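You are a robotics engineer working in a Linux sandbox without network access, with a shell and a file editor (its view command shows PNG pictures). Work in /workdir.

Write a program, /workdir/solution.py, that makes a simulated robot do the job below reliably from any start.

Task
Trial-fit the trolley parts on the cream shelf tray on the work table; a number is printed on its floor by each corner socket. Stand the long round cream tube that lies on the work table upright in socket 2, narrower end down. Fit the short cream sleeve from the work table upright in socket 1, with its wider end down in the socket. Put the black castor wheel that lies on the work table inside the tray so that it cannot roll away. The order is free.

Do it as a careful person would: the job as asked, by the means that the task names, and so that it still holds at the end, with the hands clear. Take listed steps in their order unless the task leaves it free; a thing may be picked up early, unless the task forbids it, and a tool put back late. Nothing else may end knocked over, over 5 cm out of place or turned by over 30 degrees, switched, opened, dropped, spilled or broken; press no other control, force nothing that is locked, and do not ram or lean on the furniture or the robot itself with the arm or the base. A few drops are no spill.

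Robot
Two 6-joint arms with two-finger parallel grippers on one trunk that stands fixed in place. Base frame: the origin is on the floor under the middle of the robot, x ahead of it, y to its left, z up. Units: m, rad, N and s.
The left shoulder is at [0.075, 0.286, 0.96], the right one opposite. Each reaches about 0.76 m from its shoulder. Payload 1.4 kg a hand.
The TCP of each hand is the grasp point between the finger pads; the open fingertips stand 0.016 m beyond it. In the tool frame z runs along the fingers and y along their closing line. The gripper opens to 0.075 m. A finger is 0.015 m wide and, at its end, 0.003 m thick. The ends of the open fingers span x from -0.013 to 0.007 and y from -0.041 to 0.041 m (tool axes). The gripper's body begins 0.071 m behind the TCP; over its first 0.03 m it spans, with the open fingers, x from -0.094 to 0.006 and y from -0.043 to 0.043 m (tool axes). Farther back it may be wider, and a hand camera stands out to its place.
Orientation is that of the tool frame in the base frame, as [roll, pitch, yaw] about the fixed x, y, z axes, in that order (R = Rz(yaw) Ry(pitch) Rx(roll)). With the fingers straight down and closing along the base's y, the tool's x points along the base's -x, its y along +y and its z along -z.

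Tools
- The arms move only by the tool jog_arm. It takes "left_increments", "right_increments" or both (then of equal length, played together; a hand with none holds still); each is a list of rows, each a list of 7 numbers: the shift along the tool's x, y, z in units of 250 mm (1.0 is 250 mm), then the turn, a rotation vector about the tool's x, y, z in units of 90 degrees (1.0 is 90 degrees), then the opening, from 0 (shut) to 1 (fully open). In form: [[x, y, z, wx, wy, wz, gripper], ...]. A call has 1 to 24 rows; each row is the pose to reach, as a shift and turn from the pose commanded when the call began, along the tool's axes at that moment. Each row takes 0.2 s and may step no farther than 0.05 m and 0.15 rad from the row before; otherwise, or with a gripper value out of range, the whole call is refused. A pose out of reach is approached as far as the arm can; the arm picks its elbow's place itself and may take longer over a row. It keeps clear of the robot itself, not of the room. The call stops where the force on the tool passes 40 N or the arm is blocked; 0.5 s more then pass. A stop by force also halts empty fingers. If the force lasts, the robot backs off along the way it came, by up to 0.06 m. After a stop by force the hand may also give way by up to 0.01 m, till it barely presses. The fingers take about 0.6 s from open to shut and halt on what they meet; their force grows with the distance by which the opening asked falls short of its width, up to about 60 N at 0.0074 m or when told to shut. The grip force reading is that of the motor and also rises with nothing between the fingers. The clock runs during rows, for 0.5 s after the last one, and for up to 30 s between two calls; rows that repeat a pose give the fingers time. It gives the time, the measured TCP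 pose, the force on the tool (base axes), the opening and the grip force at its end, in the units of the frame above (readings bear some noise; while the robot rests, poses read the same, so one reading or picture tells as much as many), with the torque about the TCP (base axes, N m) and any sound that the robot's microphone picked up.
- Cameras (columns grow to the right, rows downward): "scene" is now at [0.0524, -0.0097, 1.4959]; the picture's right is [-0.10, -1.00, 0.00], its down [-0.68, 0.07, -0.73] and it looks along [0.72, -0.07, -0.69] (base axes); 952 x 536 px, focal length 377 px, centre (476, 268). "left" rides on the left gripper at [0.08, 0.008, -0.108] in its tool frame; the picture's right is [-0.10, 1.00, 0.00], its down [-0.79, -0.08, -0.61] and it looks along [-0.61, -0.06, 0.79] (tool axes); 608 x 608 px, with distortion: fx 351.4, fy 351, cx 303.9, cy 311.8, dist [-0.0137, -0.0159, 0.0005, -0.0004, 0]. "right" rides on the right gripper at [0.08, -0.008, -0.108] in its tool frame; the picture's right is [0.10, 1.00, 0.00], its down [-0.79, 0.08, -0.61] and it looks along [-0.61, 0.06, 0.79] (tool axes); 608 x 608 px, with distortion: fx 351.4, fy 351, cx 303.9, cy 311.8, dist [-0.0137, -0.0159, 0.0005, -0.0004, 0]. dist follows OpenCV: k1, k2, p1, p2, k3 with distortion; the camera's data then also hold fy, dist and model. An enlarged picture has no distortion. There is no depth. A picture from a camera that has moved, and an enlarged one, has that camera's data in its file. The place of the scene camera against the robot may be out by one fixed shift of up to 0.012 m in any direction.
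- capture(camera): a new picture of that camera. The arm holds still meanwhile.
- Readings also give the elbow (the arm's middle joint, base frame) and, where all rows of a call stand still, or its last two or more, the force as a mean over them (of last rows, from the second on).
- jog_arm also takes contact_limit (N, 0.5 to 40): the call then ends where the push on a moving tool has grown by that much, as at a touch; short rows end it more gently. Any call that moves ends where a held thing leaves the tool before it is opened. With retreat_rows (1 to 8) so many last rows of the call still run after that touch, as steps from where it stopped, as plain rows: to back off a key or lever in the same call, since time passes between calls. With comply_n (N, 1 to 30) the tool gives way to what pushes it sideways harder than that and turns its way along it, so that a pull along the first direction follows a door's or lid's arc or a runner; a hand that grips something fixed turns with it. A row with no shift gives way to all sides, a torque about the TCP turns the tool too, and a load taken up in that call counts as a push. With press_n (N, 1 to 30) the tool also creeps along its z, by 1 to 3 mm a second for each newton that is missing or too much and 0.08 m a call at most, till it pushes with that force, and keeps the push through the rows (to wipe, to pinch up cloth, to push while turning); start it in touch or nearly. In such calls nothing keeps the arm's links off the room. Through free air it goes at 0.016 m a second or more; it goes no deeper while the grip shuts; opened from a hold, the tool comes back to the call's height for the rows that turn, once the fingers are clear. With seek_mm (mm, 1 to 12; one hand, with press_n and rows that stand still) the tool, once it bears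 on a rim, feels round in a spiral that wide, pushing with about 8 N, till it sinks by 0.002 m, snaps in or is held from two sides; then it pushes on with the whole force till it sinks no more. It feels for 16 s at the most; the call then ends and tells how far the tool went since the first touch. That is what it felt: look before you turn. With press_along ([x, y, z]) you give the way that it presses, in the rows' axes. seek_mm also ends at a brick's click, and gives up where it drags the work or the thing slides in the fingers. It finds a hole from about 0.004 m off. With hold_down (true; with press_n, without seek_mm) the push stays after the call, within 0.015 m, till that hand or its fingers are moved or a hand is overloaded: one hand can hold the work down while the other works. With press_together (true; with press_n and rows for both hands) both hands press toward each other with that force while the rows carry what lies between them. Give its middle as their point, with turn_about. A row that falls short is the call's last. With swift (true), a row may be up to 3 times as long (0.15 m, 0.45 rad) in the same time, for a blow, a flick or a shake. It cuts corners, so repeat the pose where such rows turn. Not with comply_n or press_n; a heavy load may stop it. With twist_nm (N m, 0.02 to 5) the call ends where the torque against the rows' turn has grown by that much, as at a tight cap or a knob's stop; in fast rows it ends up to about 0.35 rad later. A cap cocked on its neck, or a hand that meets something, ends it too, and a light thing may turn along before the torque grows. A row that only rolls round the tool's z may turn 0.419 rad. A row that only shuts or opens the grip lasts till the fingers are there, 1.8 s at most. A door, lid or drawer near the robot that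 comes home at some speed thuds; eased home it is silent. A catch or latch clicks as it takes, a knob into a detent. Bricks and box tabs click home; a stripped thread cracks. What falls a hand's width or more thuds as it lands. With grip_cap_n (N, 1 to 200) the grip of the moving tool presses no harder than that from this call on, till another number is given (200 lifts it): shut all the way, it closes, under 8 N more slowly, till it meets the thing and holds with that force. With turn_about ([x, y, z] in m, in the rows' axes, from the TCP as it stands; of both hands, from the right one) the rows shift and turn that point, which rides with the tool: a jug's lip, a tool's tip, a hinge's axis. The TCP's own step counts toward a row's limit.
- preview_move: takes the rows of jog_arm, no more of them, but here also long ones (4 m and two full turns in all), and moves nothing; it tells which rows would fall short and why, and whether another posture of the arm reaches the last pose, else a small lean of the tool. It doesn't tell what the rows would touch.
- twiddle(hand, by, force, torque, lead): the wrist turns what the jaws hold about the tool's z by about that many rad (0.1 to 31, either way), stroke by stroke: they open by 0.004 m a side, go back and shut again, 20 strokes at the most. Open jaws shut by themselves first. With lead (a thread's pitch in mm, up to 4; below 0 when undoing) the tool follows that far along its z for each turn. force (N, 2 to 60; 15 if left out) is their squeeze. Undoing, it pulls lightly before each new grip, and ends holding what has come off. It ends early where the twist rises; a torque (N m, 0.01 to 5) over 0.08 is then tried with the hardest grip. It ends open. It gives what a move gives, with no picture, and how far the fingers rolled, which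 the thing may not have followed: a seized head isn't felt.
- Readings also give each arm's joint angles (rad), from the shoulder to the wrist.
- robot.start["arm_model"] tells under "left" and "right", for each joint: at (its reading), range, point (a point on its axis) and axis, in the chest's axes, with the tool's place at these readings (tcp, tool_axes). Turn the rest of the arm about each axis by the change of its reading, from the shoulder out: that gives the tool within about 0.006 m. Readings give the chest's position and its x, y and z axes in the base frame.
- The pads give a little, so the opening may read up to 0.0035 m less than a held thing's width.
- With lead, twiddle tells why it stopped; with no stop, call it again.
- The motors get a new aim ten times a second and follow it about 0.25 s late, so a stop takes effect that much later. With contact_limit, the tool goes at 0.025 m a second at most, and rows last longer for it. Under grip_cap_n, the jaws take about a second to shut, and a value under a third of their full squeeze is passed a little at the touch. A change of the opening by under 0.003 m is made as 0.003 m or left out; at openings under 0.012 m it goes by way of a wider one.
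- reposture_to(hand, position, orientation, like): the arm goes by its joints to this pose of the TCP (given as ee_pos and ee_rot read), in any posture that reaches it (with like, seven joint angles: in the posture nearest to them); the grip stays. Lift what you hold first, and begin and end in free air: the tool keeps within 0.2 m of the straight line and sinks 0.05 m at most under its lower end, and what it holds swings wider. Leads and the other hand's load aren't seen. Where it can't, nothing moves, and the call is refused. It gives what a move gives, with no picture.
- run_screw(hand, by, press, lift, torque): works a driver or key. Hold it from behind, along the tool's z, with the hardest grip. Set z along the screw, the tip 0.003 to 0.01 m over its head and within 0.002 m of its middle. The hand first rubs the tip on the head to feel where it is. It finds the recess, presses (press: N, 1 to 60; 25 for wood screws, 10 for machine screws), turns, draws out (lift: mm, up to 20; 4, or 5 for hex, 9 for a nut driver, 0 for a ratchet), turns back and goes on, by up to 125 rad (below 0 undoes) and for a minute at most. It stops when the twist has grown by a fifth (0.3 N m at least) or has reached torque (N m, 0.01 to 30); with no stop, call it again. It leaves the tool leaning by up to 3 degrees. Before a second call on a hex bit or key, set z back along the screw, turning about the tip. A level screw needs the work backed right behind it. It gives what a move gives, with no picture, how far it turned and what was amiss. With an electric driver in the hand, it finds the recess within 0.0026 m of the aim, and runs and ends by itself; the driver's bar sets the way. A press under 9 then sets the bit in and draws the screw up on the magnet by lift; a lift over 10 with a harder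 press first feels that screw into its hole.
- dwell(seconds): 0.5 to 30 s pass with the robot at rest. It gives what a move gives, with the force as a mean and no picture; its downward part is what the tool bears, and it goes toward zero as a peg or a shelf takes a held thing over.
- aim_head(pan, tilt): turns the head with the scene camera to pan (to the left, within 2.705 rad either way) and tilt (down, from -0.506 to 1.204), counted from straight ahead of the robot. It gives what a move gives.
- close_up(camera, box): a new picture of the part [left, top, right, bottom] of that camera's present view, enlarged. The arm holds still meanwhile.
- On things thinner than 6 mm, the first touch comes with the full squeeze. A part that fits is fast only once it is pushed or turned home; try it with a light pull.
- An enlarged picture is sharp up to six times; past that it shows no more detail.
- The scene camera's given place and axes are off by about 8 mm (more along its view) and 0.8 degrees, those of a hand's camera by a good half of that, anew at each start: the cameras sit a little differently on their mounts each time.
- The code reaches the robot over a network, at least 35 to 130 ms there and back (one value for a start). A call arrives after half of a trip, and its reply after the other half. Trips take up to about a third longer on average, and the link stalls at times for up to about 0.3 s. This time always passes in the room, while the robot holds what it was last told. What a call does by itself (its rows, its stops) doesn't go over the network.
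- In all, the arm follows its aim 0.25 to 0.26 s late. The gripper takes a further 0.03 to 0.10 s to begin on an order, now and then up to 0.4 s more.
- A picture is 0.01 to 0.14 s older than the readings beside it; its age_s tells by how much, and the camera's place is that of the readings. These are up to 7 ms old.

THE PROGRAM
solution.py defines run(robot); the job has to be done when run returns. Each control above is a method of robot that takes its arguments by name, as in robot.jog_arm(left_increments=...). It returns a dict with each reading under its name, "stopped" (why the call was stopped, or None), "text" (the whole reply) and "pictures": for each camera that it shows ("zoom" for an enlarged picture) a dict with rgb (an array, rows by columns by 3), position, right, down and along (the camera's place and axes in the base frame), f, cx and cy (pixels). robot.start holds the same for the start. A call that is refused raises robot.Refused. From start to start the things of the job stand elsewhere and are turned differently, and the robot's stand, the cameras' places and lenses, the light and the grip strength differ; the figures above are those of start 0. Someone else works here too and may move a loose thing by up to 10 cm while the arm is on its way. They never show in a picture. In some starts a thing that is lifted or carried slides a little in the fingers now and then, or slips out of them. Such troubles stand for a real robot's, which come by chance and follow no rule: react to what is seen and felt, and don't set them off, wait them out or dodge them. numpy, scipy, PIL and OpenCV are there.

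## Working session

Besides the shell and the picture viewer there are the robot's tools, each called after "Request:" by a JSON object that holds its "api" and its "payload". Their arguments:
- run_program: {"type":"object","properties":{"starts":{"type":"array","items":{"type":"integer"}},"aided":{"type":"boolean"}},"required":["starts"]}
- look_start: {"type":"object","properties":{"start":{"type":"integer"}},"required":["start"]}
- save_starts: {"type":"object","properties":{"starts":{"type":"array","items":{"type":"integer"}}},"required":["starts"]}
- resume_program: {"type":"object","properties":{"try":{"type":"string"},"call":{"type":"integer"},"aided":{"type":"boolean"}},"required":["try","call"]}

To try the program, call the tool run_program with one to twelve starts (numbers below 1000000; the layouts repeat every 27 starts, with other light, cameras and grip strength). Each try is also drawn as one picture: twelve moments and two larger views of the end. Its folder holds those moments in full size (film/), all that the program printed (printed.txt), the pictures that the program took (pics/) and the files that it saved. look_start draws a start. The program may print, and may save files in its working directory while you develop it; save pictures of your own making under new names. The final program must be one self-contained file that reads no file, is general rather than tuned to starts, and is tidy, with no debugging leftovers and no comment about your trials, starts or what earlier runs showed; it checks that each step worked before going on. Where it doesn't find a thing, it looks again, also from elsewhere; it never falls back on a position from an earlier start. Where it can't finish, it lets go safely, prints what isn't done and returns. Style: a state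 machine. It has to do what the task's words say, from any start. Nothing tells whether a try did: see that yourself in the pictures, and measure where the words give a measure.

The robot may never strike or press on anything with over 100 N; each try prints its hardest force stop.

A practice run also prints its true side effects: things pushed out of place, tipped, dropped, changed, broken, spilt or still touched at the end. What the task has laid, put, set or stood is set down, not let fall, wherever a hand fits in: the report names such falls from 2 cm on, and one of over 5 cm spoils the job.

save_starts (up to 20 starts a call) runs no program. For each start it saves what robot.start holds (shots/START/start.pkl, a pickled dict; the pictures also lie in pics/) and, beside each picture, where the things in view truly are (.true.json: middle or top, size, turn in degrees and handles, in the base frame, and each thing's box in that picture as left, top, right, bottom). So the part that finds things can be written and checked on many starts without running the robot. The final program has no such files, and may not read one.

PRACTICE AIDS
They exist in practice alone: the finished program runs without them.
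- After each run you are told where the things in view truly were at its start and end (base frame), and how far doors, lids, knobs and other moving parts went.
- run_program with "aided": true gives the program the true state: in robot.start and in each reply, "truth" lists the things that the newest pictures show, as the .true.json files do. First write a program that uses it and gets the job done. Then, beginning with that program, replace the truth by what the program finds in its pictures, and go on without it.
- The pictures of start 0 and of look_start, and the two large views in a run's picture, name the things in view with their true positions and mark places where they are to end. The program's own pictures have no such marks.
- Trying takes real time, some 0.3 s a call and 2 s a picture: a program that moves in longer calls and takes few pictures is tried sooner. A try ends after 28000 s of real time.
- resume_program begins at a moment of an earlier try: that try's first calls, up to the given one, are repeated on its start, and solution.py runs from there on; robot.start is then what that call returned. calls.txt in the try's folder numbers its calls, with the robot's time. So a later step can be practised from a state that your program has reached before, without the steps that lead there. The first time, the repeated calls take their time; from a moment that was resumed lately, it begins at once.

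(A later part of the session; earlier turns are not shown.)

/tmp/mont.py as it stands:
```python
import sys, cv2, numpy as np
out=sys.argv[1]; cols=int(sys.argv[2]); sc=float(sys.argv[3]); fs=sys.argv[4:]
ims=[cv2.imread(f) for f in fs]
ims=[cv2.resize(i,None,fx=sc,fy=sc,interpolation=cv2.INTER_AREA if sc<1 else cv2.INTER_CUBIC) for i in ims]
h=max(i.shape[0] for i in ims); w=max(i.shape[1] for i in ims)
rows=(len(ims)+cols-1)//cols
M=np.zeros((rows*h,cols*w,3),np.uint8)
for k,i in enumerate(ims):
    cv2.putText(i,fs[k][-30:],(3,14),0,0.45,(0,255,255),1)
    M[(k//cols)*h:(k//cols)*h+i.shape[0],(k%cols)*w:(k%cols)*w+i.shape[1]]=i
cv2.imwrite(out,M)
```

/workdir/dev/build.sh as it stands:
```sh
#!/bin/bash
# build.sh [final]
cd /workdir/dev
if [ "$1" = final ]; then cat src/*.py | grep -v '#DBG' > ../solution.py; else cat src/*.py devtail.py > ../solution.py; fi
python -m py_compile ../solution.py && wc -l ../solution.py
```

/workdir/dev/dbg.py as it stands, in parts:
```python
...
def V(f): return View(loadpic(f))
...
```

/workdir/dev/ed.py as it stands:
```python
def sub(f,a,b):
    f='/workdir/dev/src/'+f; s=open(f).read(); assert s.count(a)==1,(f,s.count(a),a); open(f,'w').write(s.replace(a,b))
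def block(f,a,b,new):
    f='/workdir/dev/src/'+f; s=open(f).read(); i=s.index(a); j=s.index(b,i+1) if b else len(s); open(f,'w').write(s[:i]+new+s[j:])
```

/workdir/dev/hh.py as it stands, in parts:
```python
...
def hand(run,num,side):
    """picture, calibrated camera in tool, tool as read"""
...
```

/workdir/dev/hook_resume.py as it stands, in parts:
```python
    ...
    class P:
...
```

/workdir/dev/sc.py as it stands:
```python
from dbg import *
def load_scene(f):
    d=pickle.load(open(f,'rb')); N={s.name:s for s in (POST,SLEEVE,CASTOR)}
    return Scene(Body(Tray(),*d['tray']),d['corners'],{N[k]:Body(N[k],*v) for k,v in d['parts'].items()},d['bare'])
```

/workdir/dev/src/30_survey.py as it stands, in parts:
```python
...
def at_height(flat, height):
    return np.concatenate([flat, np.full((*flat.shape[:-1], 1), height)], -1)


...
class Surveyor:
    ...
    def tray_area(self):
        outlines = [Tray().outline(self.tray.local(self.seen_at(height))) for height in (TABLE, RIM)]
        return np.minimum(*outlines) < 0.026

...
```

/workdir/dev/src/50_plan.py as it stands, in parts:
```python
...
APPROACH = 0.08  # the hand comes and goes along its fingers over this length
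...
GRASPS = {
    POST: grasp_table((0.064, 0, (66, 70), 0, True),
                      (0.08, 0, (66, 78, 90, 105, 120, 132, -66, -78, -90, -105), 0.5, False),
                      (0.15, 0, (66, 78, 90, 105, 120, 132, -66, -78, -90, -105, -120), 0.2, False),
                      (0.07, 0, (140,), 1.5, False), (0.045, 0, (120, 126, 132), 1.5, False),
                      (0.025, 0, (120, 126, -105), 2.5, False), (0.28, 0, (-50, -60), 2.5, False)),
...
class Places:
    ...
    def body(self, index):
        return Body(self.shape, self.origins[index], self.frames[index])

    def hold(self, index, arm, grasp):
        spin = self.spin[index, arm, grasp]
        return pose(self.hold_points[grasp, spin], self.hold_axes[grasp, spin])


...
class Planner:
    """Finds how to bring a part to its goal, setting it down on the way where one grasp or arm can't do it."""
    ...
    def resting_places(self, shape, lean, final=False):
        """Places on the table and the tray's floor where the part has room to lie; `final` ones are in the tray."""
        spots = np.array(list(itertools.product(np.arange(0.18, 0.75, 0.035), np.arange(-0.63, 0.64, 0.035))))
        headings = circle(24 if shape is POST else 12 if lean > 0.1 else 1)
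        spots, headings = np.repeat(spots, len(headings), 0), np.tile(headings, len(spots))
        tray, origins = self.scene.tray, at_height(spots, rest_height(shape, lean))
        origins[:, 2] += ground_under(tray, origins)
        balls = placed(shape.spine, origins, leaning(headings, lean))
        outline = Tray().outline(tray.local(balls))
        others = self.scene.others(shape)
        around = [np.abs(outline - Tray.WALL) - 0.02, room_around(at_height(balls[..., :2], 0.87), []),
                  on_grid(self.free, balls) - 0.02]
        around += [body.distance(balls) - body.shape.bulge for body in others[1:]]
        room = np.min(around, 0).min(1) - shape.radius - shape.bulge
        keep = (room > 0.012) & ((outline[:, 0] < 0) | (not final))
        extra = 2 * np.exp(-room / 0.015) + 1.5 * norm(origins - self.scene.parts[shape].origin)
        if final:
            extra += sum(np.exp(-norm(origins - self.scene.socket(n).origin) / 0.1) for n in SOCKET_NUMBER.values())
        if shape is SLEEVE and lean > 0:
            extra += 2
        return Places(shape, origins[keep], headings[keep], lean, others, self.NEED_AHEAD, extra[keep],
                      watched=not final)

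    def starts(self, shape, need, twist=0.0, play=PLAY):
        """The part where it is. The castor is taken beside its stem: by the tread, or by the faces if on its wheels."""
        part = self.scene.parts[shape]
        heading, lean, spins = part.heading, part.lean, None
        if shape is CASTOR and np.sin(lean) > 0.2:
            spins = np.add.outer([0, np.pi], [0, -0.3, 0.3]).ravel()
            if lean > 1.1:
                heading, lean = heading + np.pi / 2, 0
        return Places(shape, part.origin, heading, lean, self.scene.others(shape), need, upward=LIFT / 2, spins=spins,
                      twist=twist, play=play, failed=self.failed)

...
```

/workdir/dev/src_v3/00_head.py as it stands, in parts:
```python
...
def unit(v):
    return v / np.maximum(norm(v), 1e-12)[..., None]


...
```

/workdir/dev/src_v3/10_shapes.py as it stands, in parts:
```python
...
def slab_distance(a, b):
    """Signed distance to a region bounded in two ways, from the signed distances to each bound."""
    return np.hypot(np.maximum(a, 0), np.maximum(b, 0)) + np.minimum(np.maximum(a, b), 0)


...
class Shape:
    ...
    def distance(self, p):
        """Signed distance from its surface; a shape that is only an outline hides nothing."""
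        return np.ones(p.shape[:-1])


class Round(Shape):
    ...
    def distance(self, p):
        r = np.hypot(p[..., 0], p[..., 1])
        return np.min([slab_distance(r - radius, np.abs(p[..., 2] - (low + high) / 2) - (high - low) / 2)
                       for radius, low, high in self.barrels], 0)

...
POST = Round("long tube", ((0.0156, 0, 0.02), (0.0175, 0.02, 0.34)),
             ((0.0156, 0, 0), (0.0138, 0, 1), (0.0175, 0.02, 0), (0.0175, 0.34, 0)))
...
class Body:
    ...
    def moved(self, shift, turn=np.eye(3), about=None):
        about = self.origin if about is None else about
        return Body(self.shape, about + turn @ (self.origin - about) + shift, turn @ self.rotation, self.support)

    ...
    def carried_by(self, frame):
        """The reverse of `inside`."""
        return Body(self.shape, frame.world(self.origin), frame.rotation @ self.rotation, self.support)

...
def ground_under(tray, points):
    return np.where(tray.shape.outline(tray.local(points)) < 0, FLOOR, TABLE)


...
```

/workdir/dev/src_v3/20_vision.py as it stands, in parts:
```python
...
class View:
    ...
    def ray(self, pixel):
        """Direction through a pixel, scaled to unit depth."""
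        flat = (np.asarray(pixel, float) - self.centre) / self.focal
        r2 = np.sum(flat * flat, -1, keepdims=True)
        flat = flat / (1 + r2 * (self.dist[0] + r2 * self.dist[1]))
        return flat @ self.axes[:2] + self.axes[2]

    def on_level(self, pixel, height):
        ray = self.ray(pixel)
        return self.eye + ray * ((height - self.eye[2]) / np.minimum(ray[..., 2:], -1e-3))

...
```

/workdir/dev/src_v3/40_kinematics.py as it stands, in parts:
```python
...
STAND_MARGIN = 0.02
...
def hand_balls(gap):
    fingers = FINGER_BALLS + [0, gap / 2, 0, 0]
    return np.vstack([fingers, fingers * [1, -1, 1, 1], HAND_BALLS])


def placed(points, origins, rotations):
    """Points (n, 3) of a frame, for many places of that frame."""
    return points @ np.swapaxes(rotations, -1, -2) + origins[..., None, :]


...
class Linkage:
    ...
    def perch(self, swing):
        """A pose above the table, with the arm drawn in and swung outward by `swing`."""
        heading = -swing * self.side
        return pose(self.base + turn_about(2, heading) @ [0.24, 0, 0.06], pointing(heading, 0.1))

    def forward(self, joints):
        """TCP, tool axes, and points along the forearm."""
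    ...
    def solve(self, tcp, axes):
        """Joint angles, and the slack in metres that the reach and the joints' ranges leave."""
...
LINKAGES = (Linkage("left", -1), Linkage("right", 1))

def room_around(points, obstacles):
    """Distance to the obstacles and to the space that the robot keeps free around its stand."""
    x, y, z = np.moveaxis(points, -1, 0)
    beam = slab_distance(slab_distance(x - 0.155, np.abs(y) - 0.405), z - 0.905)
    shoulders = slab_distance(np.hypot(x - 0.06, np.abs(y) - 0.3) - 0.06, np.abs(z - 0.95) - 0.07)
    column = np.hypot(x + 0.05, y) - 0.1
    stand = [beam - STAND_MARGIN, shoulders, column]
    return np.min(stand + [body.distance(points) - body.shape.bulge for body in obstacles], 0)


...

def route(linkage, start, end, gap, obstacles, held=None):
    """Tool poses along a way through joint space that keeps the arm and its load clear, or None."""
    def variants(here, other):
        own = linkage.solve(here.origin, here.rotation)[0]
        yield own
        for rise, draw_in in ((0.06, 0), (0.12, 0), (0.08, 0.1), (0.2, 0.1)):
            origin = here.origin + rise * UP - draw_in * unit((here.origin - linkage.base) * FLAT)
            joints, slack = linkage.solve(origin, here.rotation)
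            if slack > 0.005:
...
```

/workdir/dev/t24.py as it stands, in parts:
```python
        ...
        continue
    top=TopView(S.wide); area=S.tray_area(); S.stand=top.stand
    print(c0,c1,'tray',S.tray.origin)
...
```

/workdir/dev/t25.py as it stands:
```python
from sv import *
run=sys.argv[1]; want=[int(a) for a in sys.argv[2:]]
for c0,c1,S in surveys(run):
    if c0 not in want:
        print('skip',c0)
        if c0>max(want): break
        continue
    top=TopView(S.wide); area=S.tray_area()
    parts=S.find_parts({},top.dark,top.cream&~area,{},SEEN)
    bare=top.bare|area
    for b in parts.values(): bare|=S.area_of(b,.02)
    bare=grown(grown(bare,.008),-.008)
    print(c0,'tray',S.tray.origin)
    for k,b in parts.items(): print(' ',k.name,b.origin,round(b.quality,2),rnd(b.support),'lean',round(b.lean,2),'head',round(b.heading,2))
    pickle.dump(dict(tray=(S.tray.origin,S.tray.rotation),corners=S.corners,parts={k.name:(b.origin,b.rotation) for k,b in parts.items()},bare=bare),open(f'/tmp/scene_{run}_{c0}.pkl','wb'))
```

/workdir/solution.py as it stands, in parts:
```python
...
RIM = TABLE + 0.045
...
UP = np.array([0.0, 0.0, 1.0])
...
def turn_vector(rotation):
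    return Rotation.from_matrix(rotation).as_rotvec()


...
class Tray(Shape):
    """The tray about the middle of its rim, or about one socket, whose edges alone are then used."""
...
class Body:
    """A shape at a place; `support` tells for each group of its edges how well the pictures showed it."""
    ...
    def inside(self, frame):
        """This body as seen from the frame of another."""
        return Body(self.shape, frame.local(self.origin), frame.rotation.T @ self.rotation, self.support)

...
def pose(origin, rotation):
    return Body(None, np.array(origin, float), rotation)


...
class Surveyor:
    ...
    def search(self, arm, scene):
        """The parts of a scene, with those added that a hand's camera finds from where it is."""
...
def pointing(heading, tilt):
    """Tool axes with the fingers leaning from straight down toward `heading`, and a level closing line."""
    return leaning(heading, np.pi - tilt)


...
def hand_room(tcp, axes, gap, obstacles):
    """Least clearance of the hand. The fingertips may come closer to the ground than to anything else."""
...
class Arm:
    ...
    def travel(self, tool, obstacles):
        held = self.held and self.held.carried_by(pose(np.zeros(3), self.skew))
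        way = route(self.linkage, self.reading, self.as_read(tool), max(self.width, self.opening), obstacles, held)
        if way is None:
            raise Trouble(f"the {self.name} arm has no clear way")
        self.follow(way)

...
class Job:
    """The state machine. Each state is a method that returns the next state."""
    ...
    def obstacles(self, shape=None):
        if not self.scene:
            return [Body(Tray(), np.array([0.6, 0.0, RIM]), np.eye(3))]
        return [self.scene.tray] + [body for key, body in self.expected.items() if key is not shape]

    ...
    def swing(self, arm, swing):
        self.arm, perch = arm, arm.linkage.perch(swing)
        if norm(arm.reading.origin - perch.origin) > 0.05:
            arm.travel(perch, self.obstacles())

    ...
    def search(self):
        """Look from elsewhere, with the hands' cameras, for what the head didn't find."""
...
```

```bash
cd /workdir; grep -vE '^\[[0-9]+\]\.' runs/036_start1012/log.txt | cut -c1-170 | sed -n 1,12p; echo; grep -E "move|TROUBLE|SHORT|castor wheel|^\[[0-9]+\] (slide|tray)" runs/037_start1015/log.txt | cut -c1-190 | head -50
```

```text
[0] calib left ([2.1, -0.7, 2.2], 0.86)
[0] calib right ([-0.0, 4.2, 0.8], 0.85)
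[0] == SURVEY
[11] tray [546.7, 41.9, 805.0] -89.4 0.84 {3: 0, 4: 1, 1: 2, 2: 3} from home [0.0, 0.0, 0.0] 0.0 true [0.555, 0.034, 0.771]
[11]    castor wheel [174.2, -350.5, 785.3] q 0.74 lean 0.6 head 33.9 err [-7.8, 9.5, 4.3] None  
[11]    short sleeve [454.5, 346.7, 787.5] q 0.7 lean 0.2 head 18.4 err [-8.5, 7.7, 0.5] 0  [-344.0, 467.2, -44.5]
[11]    trolley post [394.0, -313.1, 776.0] q 0.81 lean 90.1 head -34.0 err [-8.0, 7.9, -1.0] 90  [-541.9, -427.4, -28.7]
[11] == CHOOSE
[11] move short sleeve SLIDE_TRAY left [0.05 0.01 0.61 0.   1.  ] [446.7, 41.9, 805.0] [0.0, 0.0, 0.0] False
[11] == SLIDE_TRAY
[11] slide left [-100.0, 0.0, 0.0] [0.0, 0.0, 0.0] at [444.9, 214.2, 798.0]
[17]   wall (0.97, [-0.9, -7.7, -0.8]) skew [0.0, 0.0, -1.1]

[7].    cand castor wheel [(0.76, np.True_), (0.76, np.True_)]
[16] tray [477.2, 130.7, 805.0] 81.3 0.84 {1: 0, 2: 1, 3: 2, 4: 3} from home [0.0, 0.0, 0.0] 0.0 true [0.485, 0.132, 0.771]
[16]    castor wheel [344.6, 86.4, 794.6] q 0.76 lean 4.4 head -122.8 err None None  
[16] move castor wheel PICK left [0.   0.   0.26 0.   1.  ] [355.0, 105.0, 792.0] [-4.7, -2.6, 122.8] False
[27] TROUBLE the castor wheel isn't where it was seen
[39].    cand castor wheel [(0.39, np.True_), (0.05, np.True_)]
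[40].    cand castor wheel [(0.71, np.True_), (0.71, np.True_)]
[43] tray [477.2, 130.7, 805.0] 81.3 0.85 {1: 0, 2: 1, 3: 2, 4: 3} from home [-0.0, 0.0, 0.0] 0.0 true [0.485, 0.132, 0.771]
[43]    castor wheel [378.7, 66.8, 796.0] q 0.71 lean 89.6 head 179.9 err [-10.3, -1.2, -1.0] None  
[43] move castor wheel PICK left [0.   0.   0.26 0.   1.  ] [390.0, 105.0, 792.0] [0.0, 0.0, 90.1] False
[64]   release castor wheel ([0.389, 0.108, 0.797], [0.5, 0.87, -0.03])
[77].    cand castor wheel [(0.31, np.True_), (0.27, np.True_)]
[77].    cand castor wheel [(0.66, np.True_), (0.65, np.True_)]
[78].    cand castor wheel [(0.36, np.True_), (0.34, np.True_)]
[79].    cand castor wheel [(0.48, np.True_), (0.45, np.True_)]
[80].    cand castor wheel [(0.4, np.True_), (0.35, np.True_)]
[81].    cand castor wheel [(0.53, np.True_), (0.39, np.True_)]
[84] tray [477.2, 130.7, 805.0] 81.3 0.85 {1: 0, 2: 1, 3: 2, 4: 3} from home [-0.0, 0.0, 0.0] 0.0 true [0.485, 0.132, 0.771]
[84]    castor wheel [380.4, 112.5, 795.7] q 0.66 lean 90.9 head 59.1 err [-5.6, 3.5, -1.3] None DONE 
[84] move short sleeve SLIDE_TRAY left [0.05 0.01 0.61 0.   1.  ] [467.2, 130.7, 805.0] [0.0, 0.0, 0.0] False
[84] slide left [-10.0, 0.0, 0.0] [0.0, 0.0, 0.0] at [503.4, 302.0, 798.0]
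[107].    cand castor wheel [(0.65, np.True_), (0.65, np.True_)]
[110] tray [469.9, 126.0, 805.0] 81.4 0.85 {1: 0, 2: 1, 3: 2, 4: 3} from home [-7.3, -4.7, 0.0] 0.1 true [0.478, 0.128, 0.771]
[110]    castor wheel [373.5, 108.4, 795.1] q 0.65 lean 90.9 head 59.3 err [-5.5, 3.4, -1.9] None DONE 
[110] move short sleeve PICK left [ 0.02  0.   -0.79  0.8   0.  ] [565.0, 105.0, 770.5] [-119.9, -18.5, 116.0] False
[122] SHORT , approached as far as the arm can: row 2 (row 2: the arm is stretched; short by 0.004 m and 0.052 rad)
[123] SHORT , approached as far as the arm can: row 1 (row 1: the arm is stretched; short by 0.004 m and 0.035 rad)
[124] SHORT , approached as far as the arm can: row 1 (row 1: the arm is stretched; short by 0.004 m and 0.035 rad)
[154].    cand castor wheel [(0.65, np.True_), (0.65, np.True_)]
[163] tray [477.4, 126.7, 805.0] 81.0 0.85 {1: 0, 2: 1, 3: 2, 4: 3} from home [0.2, -4.0, 0.0] -0.3 true [0.485, 0.128, 0.771]
[163]    castor wheel [380.2, 109.9, 794.5] q 0.65 lean 91.0 head 59.2 err [-4.8, 3.9, -2.5] None DONE 
[163] move short sleeve PICK right [0.05 0.01 0.94 0.2  1.  ] [698.4, -75.5, 785.0] [0.1, -0.8, -8.1] True
[239].    cand castor wheel [(0.65, np.True_), (0.65, np.True_)]
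[241] tray [479.5, 126.5, 805.0] 81.3 0.8 {1: 0, 2: 1, 3: 2, 4: 3} from home [2.3, -4.2, 0.0] 0.0 true [0.487, 0.128, 0.771]
[241]    castor wheel [382.5, 109.3, 793.9] q 0.65 lean 91.0 head 59.6 err [-4.5, 4.3, -3.1] None DONE 
[241] move long tube PICK left [0.15 0.   1.83 0.2  0.  ] [320.0, 420.0, 777.5] [0.0, -0.1, 113.6] False
[245] SHORT , approached as far as the arm can: row 13 (row 13: joint 4 at its end (1 is at the shoulder); short by 0.009 m and 0.017 rad)
[245] TROUBLE the left hand fell short of its way
[247] SHORT , approached as far as the arm can: row 1 (row 1: joint 4 at its end (1 is at the shoulder); short by 0.008 m and 0.0 rad)
[258].    cand castor wheel [(0.65, np.True_), (0.65, np.True_)]
[260] tray [479.5, 126.5, 805.0] 81.3 0.81 {1: 0, 2: 1, 3: 2, 4: 3} from home [2.3, -4.2, 0.0] 0.0 true [0.487, 0.128, 0.771]
[260]    castor wheel [382.8, 109.4, 793.2] q 0.65 lean 91.1 head 59.6 err [-4.2, 4.4, -3.8] None DONE 
[260] move long tube PICK left [0.08 0.   1.57 0.5  0.  ] [320.0, 420.0, 777.5] [0.0, -0.1, 113.6] False
[301].    cand castor wheel [(0.65, np.True_), (0.65, np.True_)]
[303] tray [479.5, 126.5, 805.0] 81.3 0.8 {1: 0, 2: 1, 3: 2, 4: 3} from home [2.3, -4.2, 0.0] 0.0 true [0.487, 0.128, 0.771]
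[303]    castor wheel [383.1, 109.5, 792.6] q 0.65 lean 91.1 head 59.6 err [-3.9, 4.5, -4.4] None DONE 
[303] move long tube PICK left [0.06 0.   1.22 0.   1.  ] [751.5, 251.9, 785.0] [69.1, -69.5, -69.0] True
[351].    cand castor wheel [(0.65, np.True_), (0.65, np.True_)]
[351] tray [480.8, 128.4, 805.0] 81.0 0.72 {1: 0, 2: 1, 3: 2, 4: 3} from home [3.6, -2.3, 0.0] -0.3 true [0.489, 0.13, 0.771]
[351]    castor wheel [384.6, 112.1, 791.9] q 0.65 lean 91.1 head 59.3 err [-4.4, 4.1, -5.1] None DONE 
```

```bash
cd /workdir; grep -E '^\[(1[6-9]|2[0-9]|24[1-9])\]' runs/037_start1015/log.txt | grep -v cand | cut -c1-200; ls runs/037_start1015/snap | head -8; python3 /tmp/mont.py /tmp/m1.png 3 0.45 $(ls runs/037_start1015/snap/0[12]* runs/037_start1015/snap/04* | head -6)
```

```text
[16] tray [477.2, 130.7, 805.0] 81.3 0.84 {1: 0, 2: 1, 3: 2, 4: 3} from home [0.0, 0.0, 0.0] 0.0 true [0.485, 0.132, 0.771]
[16]    castor wheel [344.6, 86.4, 794.6] q 0.76 lean 4.4 head -122.8 err None None  
[16]    short sleeve [649.3, 65.2, 784.4] q 0.63 lean 91.5 head -162.5 err [-6.7, -1.8, -2.6] 90  [-24.3, 143.5, -19.9]
[16]    trolley post [376.8, -152.1, 776.5] q 0.78 lean 90.1 head -23.6 err [-8.2, -2.1, -1.5] 90  [-528.2, -339.9, -28.2]
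[16] == CHOOSE
[16] move castor wheel PICK left [0.   0.   0.26 0.   1.  ] [355.0, 105.0, 792.0] [-4.7, -2.6, 122.8] False
[16] == PICK
[17].    jog 24 [260.7, -26.6, -60.6] miss [0.7, 3.2, 3.6] [0.7, -0.6, 2.1]
[18].    jog 24 [114.2, -279.5, -62.2] miss [2.3, -0.4, 2.8] [-1.1, 1.0, 1.5]
[19].    jog 11 [-49.6, -130.8, -25.6] miss [0.7, -1.0, 3.1] [-1.7, 1.0, 0.9]
[20]   sight Wheel (0.71, [-9.9, 3.6, 3.0], [1.9, -3.7, -0.5])
[20]   off 0.08 [-8.0, 3.5, 5.6] [0.1, 0.2, -0.3]
[21].    jog 6 [18.5, -10.1, -46.8] miss [-4.8, 1.0, -0.8] [-1.6, 2.4, 0.6]
[22]   sight Wheel (0.66, [1.2, 1.9, -0.3], [1.9, -3.1, -0.5])
[22]   off 0.035 [-2.8, 4.9, 0.1] [-0.3, -0.2, -0.0]
[23].    jog 4 [12.9, -3.3, -32.9] miss [4.9, -3.0, 3.5] [-2.3, 0.7, 3.1]
[24].    jog 2 [-4.9, 3.0, -3.5] miss [5.1, -3.0, 3.1] [1.0, -1.3, 3.4]
[25].    jog 2 [-5.1, 3.0, -3.1] miss [4.6, -2.9, 2.7] [-0.1, -0.2, 4.1]
[26].    jog 3 [10.0, -6.0, 6.7] miss [-7.4, 5.8, -6.7] [-4.0, 1.9, 1.9]
[27]   sight Wheel (0.26, [-12.1, 15.0, -13.7], [1.3, -1.3, -0.3])
[27] TROUBLE the castor wheel isn't where it was seen
[27] == RECOVER
[28].    jog 1 [0.0, 0.0, 0.0] miss [0.0, 0.0, 0.1] [-3.0, 2.4, 2.9]
[29].    jog 10 [-10.5, 6.2, 98.5] miss [-1.4, 4.5, -11.3] [-0.1, 0.0, -1.8]
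[29] == SURVEY
[241] tray [479.5, 126.5, 805.0] 81.3 0.8 {1: 0, 2: 1, 3: 2, 4: 3} from home [2.3, -4.2, 0.0] 0.0 true [0.487, 0.128, 0.771]
[241]    castor wheel [382.5, 109.3, 793.9] q 0.65 lean 91.0 head 59.6 err [-4.5, 4.3, -3.1] None DONE 
[241]    short sleeve [701.8, -74.3, 811.1] q 0.71 lean 0.4 head -5.4 err [-8.2, -2.3, 0.1] 0 DONE [-0.2, 0.0, -20.9]
[241]    trolley post [376.8, -152.1, 776.4] q 0.77 lean 90.1 head -23.6 err [-8.2, -2.1, -1.6] 90  [-530.4, -335.8, -28.4]
[241] == CHOOSE
[241] move long tube PICK left [0.15 0.   1.83 0.2  0.  ] [320.0, 420.0, 777.5] [0.0, -0.1, 113.6] False
[241] == PICK
[242].    jog 24 [218.9, 53.8, -10.8] miss [-1.9, -3.8, -0.2] [-2.3, -5.4, -1.8]
[243].    jog 24 [230.9, -161.0, -35.9] miss [-1.6, -2.8, 2.3] [-3.4, -0.6, -0.6]
[244].    jog 24 [44.1, -326.0, -56.4] miss [1.1, -1.5, 5.0] [2.8, -0.7, 1.4]
[245].    jog 20 [-161.5, -239.1, -54.6] miss [72.6, 67.7, 24.7] [1.2, -1.2, -0.1]
[245] SHORT , approached as far as the arm can: row 13 (row 13: joint 4 at its end (1 is at the shoulder); short by 0.009 m and 0.017 rad)
[245] TROUBLE the left hand fell short of its way
[245] == RECOVER
[246].    jog 1 [0.0, 0.0, 0.0] miss [0.2, 0.8, -1.3] [-0.1, -1.3, 0.6]
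[247].    jog 6 [0.0, 0.0, 50.0] miss [-0.1, 0.5, -49.7] [0.7, -0.6, 0.3]
[247] SHORT , approached as far as the arm can: row 1 (row 1: joint 4 at its end (1 is at the shoulder); short by 0.008 m and 0.0 rad)
[247] == SURVEY
[248].    jog 24 [104.6, 323.8, 69.5] miss [-1.0, -0.9, -4.8] [8.3, -1.7, 2.8]
[249].    jog 24 [-143.8, 266.7, 49.3] miss [1.4, -0.2, -1.9] [4.7, 3.7, 1.6]
020_1.jpg
022_2.jpg
027_3.jpg
047_4.jpg
049_5.jpg
051_6.jpg
053_7.jpg
090_8.jpg
```

View /tmp/m1.png

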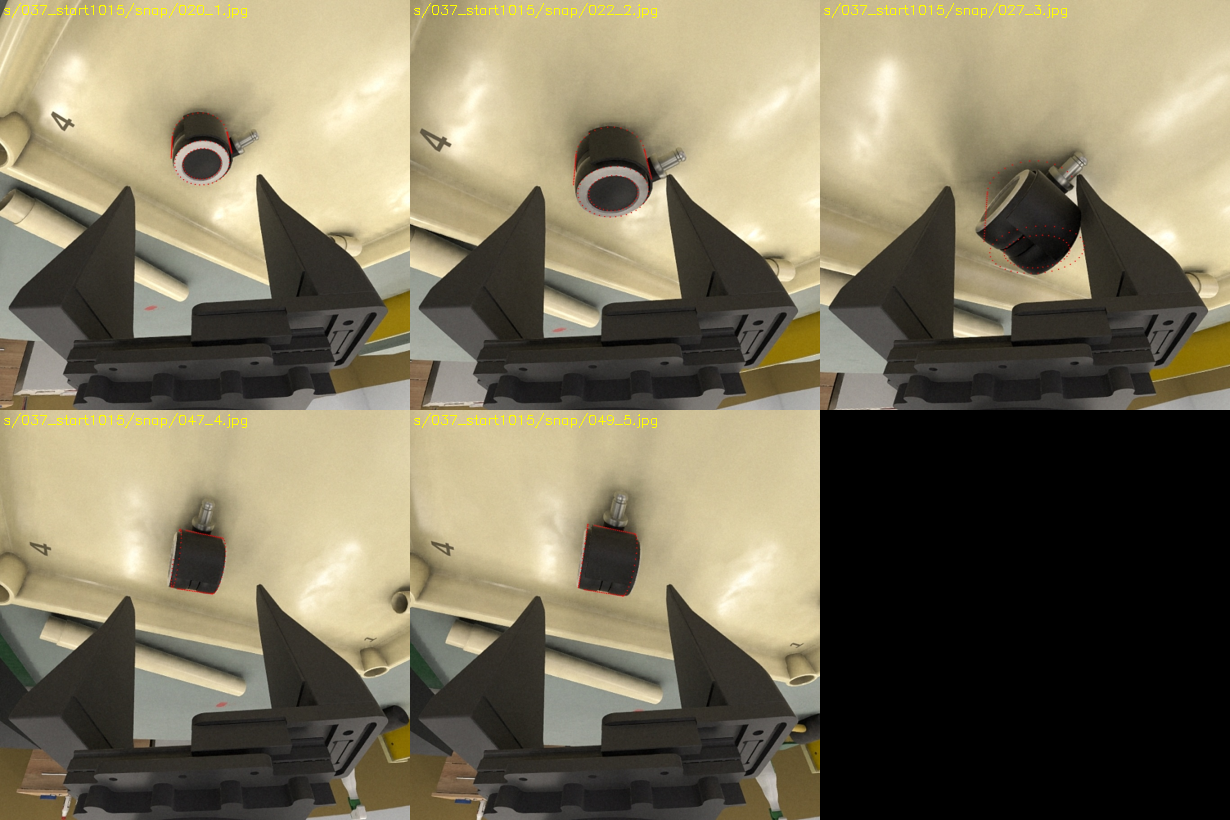

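```bash
cd /workdir/dev; cat > t30.py <<'E'
from sc import *
sc=load_scene('/tmp/scene_034_start1015_149.pkl'); P=Planner(sc); L=LINKAGES[0]
st=P.starts(POST,P.NEED); g=[i for i,r in enumerate(GRASPS[POST]) if r[0]==.15 and abs(r[2]-1.83)<.01][0]
print(st.cost[0,0,g]); gr=st.hold(0,0,g).carried_by(st.body(0)); a=gr.moved(-APPROACH*gr.axis)
print(L.solve(gr.origin,gr.rotation),L.solve(a.origin,a.rotation))
r=route(L,L.perch(1.8),a,.063,[sc.tray,*sc.parts.values()])
print(len(r))
for i in list(range(0,len(r),12))+list(range(78,len(r),2)): j,s=L.solve(r[i].origin,r[i].rotation); print(i,r[i].origin,j,round(s,3))
E
python3 t30.py; python3 - <<'E'
import pickle
d=pickle.load(open('/workdir/shots/0/start.pkl','rb'))
for j in d['arm_model']['left']['joints'] if 'joints' in d['arm_model']['left'] else d['arm_model']['left'].items(): print(str(j)[:200])
E
grep -h SHORT /workdir/runs/0[23]*/log.txt | sed 's/.*(row [0-9]*: //; s/; short.*//' | sort | uniq -c; grep -l "fell short" /workdir/runs/*/printed.txt
```

```text
inf
(array([0.9796, 1.2217, 0.7053, 0.9942, 1.7091, 0.5516]), np.float64(0.013893245160502943)) (array([1.0009, 1.054 , 0.7253, 1.145 , 1.7137, 0.5726]), np.float64(0.015102000089912027))
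87
0 [0.0124 0.539  1.0197] [-1.7674 -0.0228  1.6775  1.3856  1.5725  0.0067] 0.018
12 [0.1159 0.5831 1.0129] [-1.3766  0.1292  1.543   1.3516  1.5924  0.0866] 0.022
24 [0.2441 0.5773 1.    ] [-0.9858  0.2812  1.4086  1.3177  1.6123  0.1665] 0.026
36 [0.3714 0.5101 0.9814] [-0.595   0.4332  1.2742  1.2837  1.6323  0.2464] 0.03
48 [0.4676 0.3838 0.9573] [-0.2041  0.5852  1.1397  1.2497  1.6522  0.3263] 0.034
60 [0.5054 0.2154 0.9282] [0.1867 0.7372 1.0053 1.2158 1.6721 0.4062] 0.037
72 [0.4677 0.034  0.8947] [0.5775 0.8893 0.8709 1.1818 1.6921 0.4861] 0.025
84 [ 0.3522 -0.1248  0.8574] [0.9683 1.0413 0.7365 1.1478 1.712  0.566 ] 0.016
78 [ 0.4191 -0.0505  0.8765] [0.7729 0.9653 0.8037 1.1648 1.7021 0.526 ] 0.02
80 [ 0.3988 -0.0766  0.8702] [0.8381 0.9906 0.7813 1.1592 1.7054 0.5393] 0.019
82 [ 0.3764 -0.1014  0.8639] [0.9032 1.0159 0.7589 1.1535 1.7087 0.5527] 0.017
84 [ 0.3522 -0.1248  0.8574] [0.9683 1.0413 0.7365 1.1478 1.712  0.566 ] 0.016
86 [ 0.3394 -0.1359  0.8542] [1.0009 1.054  0.7253 1.145  1.7137 0.5726] 0.015
('at', [0.75782, 0.2714, 0.0, 1.44723, 1.41633, 1.57568, 0.75346])
('range', [[-2.58309, 3.01942], [-1.53589, 2.05949], [0.0, 0.0], [0.03491, 3.05433], [-1.53589, 1.53589], [0.03491, 3.10669], [-2.05949, 2.05949]])
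('point', [[0.06, 0.3, -0.0409], [0.0745, 0.2862, 0.0], [0.0745, 0.2862, 0.0], [0.1259, 0.2376, 0.2543], [0.3083, 0.0649, 0.2776], [0.3374, 0.0375, 0.2039], [0.309, 0.0646, 0.1683]])
('axis', [[0.0, 0.0, -1.0], [0.6874, 0.7263, 0.0], [0.0, 0.0, 0.0], [0.6874, 0.7263, 0.0], [0.6874, 0.7263, 0.0], [0.7263, -0.6874, 0.0066], [-0.0082, 0.0009, 1.0]])
('slides', [False, False, False, False, False, False, False])
('tcp', [0.2661, 0.0647, 0.0369])
('tool_axes', [[-1.0, 0.0044, -0.0082], [0.0044, 1.0, -0.0009], [0.0082, -0.0009, -1.0]])
      1 [120] SHORT t: 188.3
      1 [218] SHORT t: 352.2
      1 [240] SHORT t: 395.4
      1 [241] SHORT t: 396.2
      1 [242] SHORT t: 397.1
      1 [265] SHORT t: 441.6
      1 [266] SHORT t: 442.4
      1 [267] SHORT t: 443.3
      1 [282] SHORT t: 432.1
      1 [292] SHORT t: 489.2
      1 [293] SHORT t: 490.1
      1 [294] SHORT t: 490.9
      1 [322] SHORT t: 537.9
      1 [323] SHORT t: 538.7
      1 [324] SHORT t: 539.6
      1 [336] SHORT t: 510.7
      1 [347] SHORT t: 583.9
      1 [348] SHORT t: 584.7
      1 [349] SHORT t: 585.6
      1 [374] SHORT t: 631.5
      1 [375] SHORT t: 632.4
      1 [376] SHORT t: 633.2
      1 [399] SHORT t: 677.6
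      1 [400] SHORT t: 678.4
      1 [401] SHORT t: 679.3
      1 [429] SHORT t: 726.2
      1 [430] SHORT t: 727.1
      1 [431] SHORT t: 727.9
      1 [456] SHORT t: 773.7
      1 [457] SHORT t: 774.6
      1 [458] SHORT t: 775.4
      1 [481] SHORT t: 819.7
      1 [482] SHORT t: 820.6
      1 [483] SHORT t: 821.4
      1 [506] SHORT t: 865.9
      1 [507] SHORT t: 866.7
      1 [508] SHORT t: 867.6
      1 [538] SHORT t: 915.2
      1 [539] SHORT t: 916.0
      1 [540] SHORT t: 916.9
      1 [563] SHORT t: 961.5
      1 [564] SHORT t: 962.4
      1 [565] SHORT t: 963.2
      1 [588] SHORT t: 1008.0
      1 [589] SHORT t: 1008.9
      1 [590] SHORT t: 1009.7
      1 [620] SHORT t: 1057.8
      1 [621] SHORT t: 1058.7
      1 [622] SHORT t: 1059.5
     14 joint 4 at its end (1 is at the shoulder)
      7 joint 6 at its end (1 is at the shoulder)
      7 the arm can't take that pose from this posture
      7 the arm is stretched
      1 the arm would meet the robot's body
/workdir/runs/021_start13/printed.txt
/workdir/runs/021_start24/printed.txt
/workdir/runs/025_start80/printed.txt
/workdir/runs/027_start134/printed.txt
/workdir/runs/034_start1018/printed.txt
/workdir/runs/037_start1015/printed.txt
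```

```bash
cd /workdir; P=runs/034_start1012/pics; python3 /tmp/mont.py /tmp/m1.png 2 1.0 $P/084_left.png $P/104_left.png; grep -h -B3 "meet the robot" runs/0[23]*/log.txt | cut -c1-220 | head
```

```text
left_gripper_force: 0.0
left_joint angles: [1.145, 0.536, 0.0, 1.791, 1.121, 1.714, -0.36]
left_elbow: [0.1239, 0.159, 1.1871]
left hand out of reach, approached as far as the arm can: row 1 (row 1: the arm would meet the robot's body; short by 0.011 m and 0.0 rad)
--
left_gripper_force: 0.1
left_joint angles: [1.119, 0.534, 0.0, 1.808, 1.075, 1.686, -0.372]
left_elbow: [0.1271, 0.161, 1.187]
left hand out of reach, approached as far as the arm can: row 1 (row 1: the arm would meet the robot's body; short by 0.012 m and 0.0 rad)
--
```

View /tmp/m1.png

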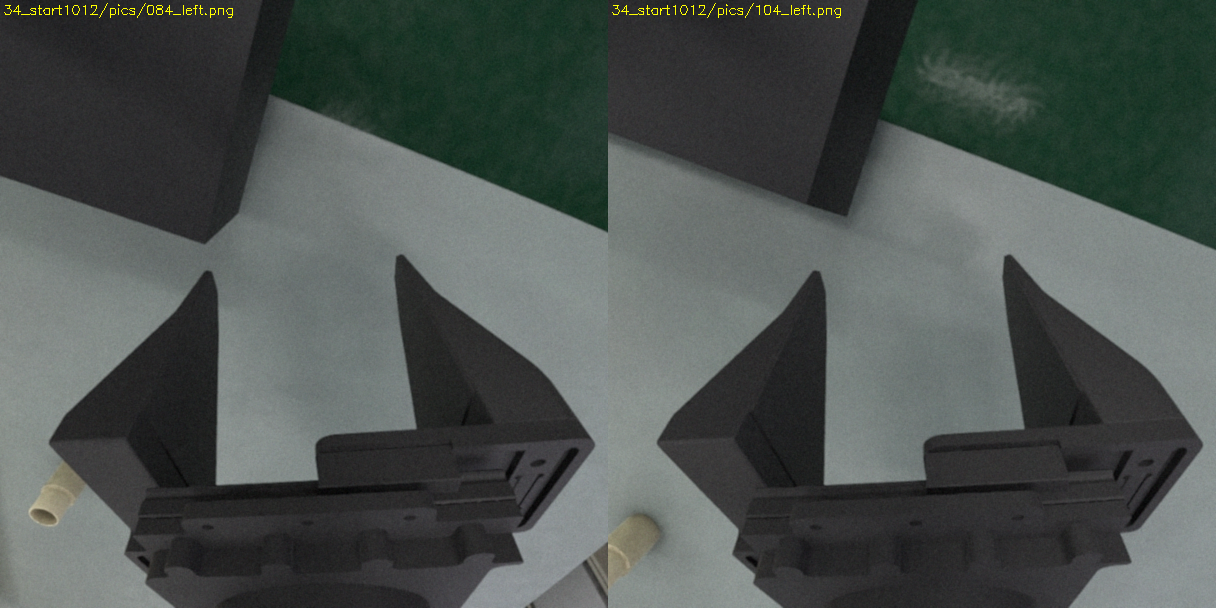

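```bash
cd /workdir/dev; cat > /tmp/tri.py <<'E'
import sys; sys.path.insert(0,'/workdir/dev')
from dbg import *
a=V('034_start1012/pics/084_left'); b=V('034_start1012/pics/104_left'); print(a.eye,b.eye)
def tri(p,q):
    r,s=unit(a.ray(p)),unit(b.ray(q)); t=np.linalg.lstsq(np.stack([r,-s],1),b.eye-a.eye,rcond=None)[0]
    return a.eye+t[0]*r,b.eye+t[1]*s
print(tri((205,243),(199,203))); print(tri((239,212),(239,216)))
for v,p,q in((a,(205,243),(239,212)),(b,(199,203),(239,216))):
    print(v.on_level(np.array(p),.905),[v.on_level(np.array(q),z) for z in (.76,.8,.84,.86)])
E
python3 /tmp/tri.py
```

```text
[0.114  0.4621 0.9983] [0.1622 0.4832 0.9997]
(array([0.156 , 0.4324, 0.859 ]), array([0.156 , 0.4325, 0.8589]))
(array([0.1527, 0.4332, 0.7919]), array([0.1528, 0.4328, 0.792 ]))
[0.1422 0.4422 0.905 ] [array([0.1586, 0.4287, 0.76  ]), array([0.1511, 0.4343, 0.8   ]), array([0.1437, 0.4399, 0.84  ]), array([0.1399, 0.4427, 0.86  ])]
[0.158  0.4491 0.905 ] [array([0.1514, 0.425 , 0.76  ]), array([0.1532, 0.4347, 0.8   ]), array([0.155 , 0.4445, 0.84  ]), array([0.1559, 0.4493, 0.86  ])]
```

```bash
cd /workdir/dev; cat > hook_probe.py <<'E'

import re
def run(robot):
    job = Job(robot); arm = job.arms[1]
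    job.swing(job.arms[0], 1.8)
    def probe(poses):
        start = arm.reading
        rows = [[*(s.origin / 0.25).tolist(), *(turn_vector(s.rotation) * 2 / np.pi).tolist(), 1.0] for s in (p.inside(start) for p in poses)]
        t = robot.preview_move(right_increments=rows)['text']
        m = re.search(r'row (\d+): ([a-z \'0-9]+)', t)
        return (int(m.group(1)), m.group(2)) if m else (None, t[:0])
    arm.travel(pose([0.3, -0.36, 0.95], pointing(0, -0.3)), job.obstacles())
    for y in (-0.36, -0.15, -0.42):
        out = []
        for tilt in (0, 15, 30, 45):
            R = pointing(0, -np.radians(tilt)); xs = np.arange(0.25, 0.149, -0.005)
            poses = [pose([0.3, y, 0.9], R)] + [pose([x, y, 0.788], R) for x in xs]
            k, why = probe(poses)
            x = k and xs[max(k - 2, 0)]
            out.append((tilt, x and round(x, 3), why[-14:], x and round(1000 * hand_room(np.array([x, y, .888]) - .1 * UP, R, .075, [Body(Tray(), np.array([3, 0, RIM]), np.eye(3))])), x and round(1000 * LINKAGES[1].solve(np.array([x, y, .788]), R)[1])))
        print(y, out)
E
./build.sh; cat hook_probe.py >> ../solution.py
```

```text
2006 ../solution.py
```

Request:
{"api": "run_program", "payload": {"starts": [7], "aided": true}}

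```text
start 7: the program ran to its end; ended at 22 s after 16 calls; force stops 0; side effects: none; picture: runs/038_start7/film.png
truly, at the start (base frame, m): trolley post middle [0.452, -0.471, 0.777], turned -124.0 degrees; shelf tray socket number 2 top [0.8, 0.175, 0.785], turned 91.0 degrees; castor middle [0.296, -0.485, 0.768], turned 140.0 degrees; shelf tray top [0.553, 0.005, 0.771], turned 91.0 degrees; short sleeve middle [0.449, 0.259, 0.787], turned 3.0 degrees; shelf tray socket number 1 top [0.806, -0.155, 0.785], turned 91.0 degrees; castor wheel middle [0.273, -0.502, 0.799], turned to 57.9 degrees (shut 0.0, open 360.0); castor swivel middle [0.274, -0.5, 0.784], turned to -8.3 degrees (shut 0.0, open 360.0); castor wheel middle [0.262, -0.509, 0.778], turned to 58.6 degrees (shut 0.0, open 360.0); shelf tray middle [0.553, 0.005, 0.783], turned 91.0 degrees
truly, at the end (base frame, m): trolley post middle [0.452, -0.471, 0.777], turned -124.0 degrees; shelf tray socket number 2 top [0.8, 0.175, 0.785], turned 91.0 degrees; castor middle [0.296, -0.485, 0.768], turned 140.0 degrees; shelf tray top [0.553, 0.005, 0.771], turned 91.0 degrees; short sleeve middle [0.449, 0.259, 0.787], turned 3.0 degrees; shelf tray socket number 1 top [0.806, -0.155, 0.785], turned 91.0 degrees; castor wheel middle [0.273, -0.502, 0.799], turned to 57.9 degrees (shut 0.0, open 360.0); castor swivel middle [0.274, -0.5, 0.784], turned to -8.3 degrees (shut 0.0, open 360.0); castor wheel middle [0.262, -0.509, 0.778], turned to 58.6 degrees (shut 0.0, open 360.0)
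truly, parts that move: castor wheel turns from 0 (shut) to 360 (open) degrees: 57.9 at the start, 57.9 to 58.6 on the way, 58.6 at the end; castor swivel turns from 0 (shut) to 360 (open) degrees: -8.3 at the start, -8.3 to -8.3 on the way, -8.3 at the end
-0.36 [(0, np.float64(0.17), "e robot's body", -41, 36), (15, np.float64(0.165), "e robot's body", -22, 58), (30, np.float64(0.165), "e robot's body", -23, 82), (45, np.float64(0.25), ' 4 at its end ', 19, 34)]
-0.15 [(0, np.float64(0.165), "e robot's body", -41, 58), (15, np.float64(0.165), "e robot's body", -22, 78), (30, np.float64(0.165), "e robot's body", -23, 87), (45, np.float64(0.25), ' 4 at its end ', 19, 29)]
-0.42 [(0, np.float64(0.165), "e robot's body", -29, 48), (15, np.float64(0.165), "e robot's body", -20, 70), (30, np.float64(0.165), "e robot's body", -23, 88), (45, np.float64(0.25), ' 4 at its end ', 19, 31)]
```

```bash
cd /workdir/dev; grep -h -B12 "meet the robot" ../runs/0*/log.txt | grep -E "left_joint angles|right_joint angles|meet|_width" | grep -B4 meet | cut -c1-150 | tail -24; grep -l "meet the robot" ../runs/0*/log.txt; cat > /tmp/k.py <<'E'
import sys; sys.path.insert(0,'/workdir/dev')
from dbg import *
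L=LINKAGES[0]
for j in ([1.145, 0.536, 1.791, 1.121, 1.714, -0.36],[1.119, 0.534, 1.808, 1.075, 1.686, -0.372]):
    t,a,f=L.forward(np.array(j)); print(t,a[:,2],a[:,0]); b=hand_balls(.06); p=placed(b[:,:3],t,a)
    x,y,z=p.T; d=slab_distance(slab_distance(x-.155,np.abs(y)-.435),z-.86)-b[:,3]; i=d.argsort()[:3]; print(d[i],p[i],b[i]); print(f)
print(LINKAGES[1].solve(np.array([.3,-.36,.9]),pointing(0,-np.pi/4)))
for tilt,x in((0,.17),(0,.165),(15,.165),(30,.165)):
    b=hand_balls(.075); p=placed(b[:,:3],np.array([x,-.36,.788]),pointing(0,-np.radians(tilt))); x,y,z=p.T
    d=slab_distance(slab_distance(x-.155,np.abs(y)-.435),z-.86)-b[:,3]; i=d.argsort()[:5:2]; print(tilt,d[i],b[i].tolist())
E
python3 /tmp/k.py
```

```text
left_joint angles: [1.124, 0.524, 0.0, 1.808, 1.082, 1.679, -0.365]
left hand out of reach, approached as far as the arm can: row 1 (row 1: the arm would meet the robot's body; short by 0.012 m and 0.0 rad)
left_width: 0.0552
left_joint angles: [1.124, 0.524, 0.0, 1.808, 1.082, 1.679, -0.365]
left hand out of reach, approached as far as the arm can: row 1 (row 1: the arm would meet the robot's body; short by 0.012 m and 0.0 rad)
left_width: 0.0547
left_joint angles: [1.124, 0.539, 0.0, 1.806, 1.077, 1.688, -0.37]
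left hand out of reach, approached as far as the arm can: row 1 (row 1: the arm would meet the robot's body; short by 0.011 m and 0.0 rad)
left_width: 0.0547
left_joint angles: [1.124, 0.539, 0.0, 1.806, 1.077, 1.688, -0.37]
left hand out of reach, approached as far as the arm can: row 1 (row 1: the arm would meet the robot's body; short by 0.011 m and 0.0 rad)
left_width: 0.0547
left_joint angles: [1.124, 0.539, 0.0, 1.806, 1.077, 1.688, -0.37]
left hand out of reach, approached as far as the arm can: row 1 (row 1: the arm would meet the robot's body; short by 0.011 m and 0.0 rad)
left_width: 0.0547
left_joint angles: [1.124, 0.532, 0.0, 1.81, 1.077, 1.682, -0.365]
left hand out of reach, approached as far as the arm can: row 1 (row 1: the arm would meet the robot's body; short by 0.011 m and 0.0 rad)
left_width: 0.0547
left_joint angles: [1.124, 0.532, 0.0, 1.81, 1.077, 1.682, -0.365]
left hand out of reach, approached as far as the arm can: row 1 (row 1: the arm would meet the robot's body; short by 0.011 m and 0.0 rad)
left_width: 0.0547
left_joint angles: [1.124, 0.532, 0.0, 1.81, 1.077, 1.682, -0.365]
left hand out of reach, approached as far as the arm can: row 1 (row 1: the arm would meet the robot's body; short by 0.011 m and 0.0 rad)
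[66] SHORT , approached as far as the arm can: row 3 (row 3: the arm would meet the robot's body; short by 0.004 m and 0.017 rad)
../runs/021_start13/log.txt
../runs/030_start67/log.txt
[0.2045 0.076  0.8495] [ 0.0067  0.3308 -0.9437] [-0.0448  0.9428  0.3302]
[0.0091 0.0115 0.0126] [[0.1685 0.0654 0.8689]
 [0.1715 0.0733 0.8526]
 [0.1726 0.0419 0.8607]] [[-0.002 -0.036 -0.022  0.007]
 [ 0.    -0.033 -0.004  0.005]
 [-0.027 -0.033 -0.022  0.005]]
[[ 0.1239  0.159   1.187 ]
 [ 0.1466  0.109   1.1559]
 [ 0.1693  0.0591  1.1247]
 [ 0.1919  0.0091  1.0936]
 [ 0.2146 -0.0409  1.0625]]
[0.2085 0.0742 0.8422] [-0.0145  0.2932 -0.9559] [-0.0616  0.954   0.2935]
[0.0112 0.0137 0.0156] [[0.173  0.0636 0.8625]
 [0.1685 0.0546 0.8807]
 [0.1756 0.071  0.8459]] [[-0.002 -0.036 -0.022  0.007]
 [-0.005 -0.041 -0.042  0.011]
 [ 0.    -0.033 -0.004  0.005]]
[[ 0.1274  0.1611  1.1872]
 [ 0.1511  0.1122  1.1553]
 [ 0.1749  0.0633  1.1234]
 [ 0.1986  0.0143  1.0914]
 [ 0.2224 -0.0346  1.0595]]
(array([-0.1532,  0.8242,  1.3952,  1.7017,  1.6789, -0.1087]), np.float64(-0.019889967046109965))
0 [0.008 0.009 0.01 ] [[0.003, 0.0385, 0.012, 0.004], [-0.005, 0.0485, -0.042, 0.011], [-0.008, -0.0485, -0.064, 0.013]]
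0 [0.003 0.004 0.005] [[0.003, 0.0385, 0.012, 0.004], [-0.005, 0.0485, -0.042, 0.011], [-0.008, -0.0485, -0.064, 0.013]]
15 [-0.      0.006   0.0097] [[0.003, 0.0385, 0.012, 0.004], [0.0, -0.0405, -0.004, 0.005], [-0.007, 0.0385, 0.012, 0.004]]
30 [-0.0026  0.0061  0.007 ] [[0.003, 0.0385, 0.012, 0.004], [-0.007, -0.0385, 0.012, 0.004], [0.0, 0.0405, -0.004, 0.005]]
```

```bash
cd /workdir/dev; python3 - <<'E'
from ed import *
block('40_kinematics.py','def room_around(points, obstacles):','def route(','''def room_around(points, obstacles, margin=STAND_MARGIN):
    """Distance to the obstacles and to the robot's stand, with a margin around the beam that bears the arms."""
    x, y, z = np.moveaxis(points, -1, 0)
    beam = slab_distance(slab_distance(x - 0.155, np.abs(y) - 0.435), z - 0.865)
    shoulders = slab_distance(np.hypot(x - 0.06, np.abs(y) - 0.3) - 0.06, np.abs(z - 0.94) - 0.08)
    column = np.hypot(x + 0.05, y) - 0.1
    stand = [beam - margin, shoulders, column]
    return np.min(stand + [body.distance(points) - body.shape.bulge for body in obstacles], 0)


def hand_room(tcp, axes, gap, obstacles):
    """Least clearance of the hand. The fingertips may come closer to the ground and the beam than the rest."""
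    balls = hand_balls(gap)
    points = placed(balls[:, :3], tcp, axes)
    leeway = np.where(balls[:, 2] > -0.01, 0.012, 0.0)
    ground = ground_under(obstacles[0], points)
    raised = np.maximum(points, (ground + 0.02)[..., None] * UP + [-9, -9, 0])
    walls = room_around(raised, obstacles, STAND_MARGIN - leeway)
    return (np.minimum(points[..., 2] - ground + leeway, walls) - balls[:, 3]).min(-1)


''')
sub('50_plan.py','room_around(at_height(balls[..., :2], 0.87), []),\n                  on_grid','room_around(balls, []), on_grid')
sub('50_plan.py','''            spins = np.add.outer([0, np.pi], [0, -0.3, 0.3]).ravel()
''','''            spins = np.add.outer([0, np.pi], [0, -0.3, 0.3] + [-0.6, 0.6] * (need < self.NEED and lean < 1.1)).ravel()
''')
s=open('t25.py').read()
s=s.replace("area=S.tray_area()","area=S.tray_area(); S.stand=top.stand").replace("bare=bare)","bare=bare,shape='castor wheel',placed=[])")
open('t25.py','w').write(s)
E
export OMP_NUM_THREADS=1 OPENBLAS_NUM_THREADS=1; python3 t25.py 036_start1012 1000 | head -1;
```

```text
skip 10
```

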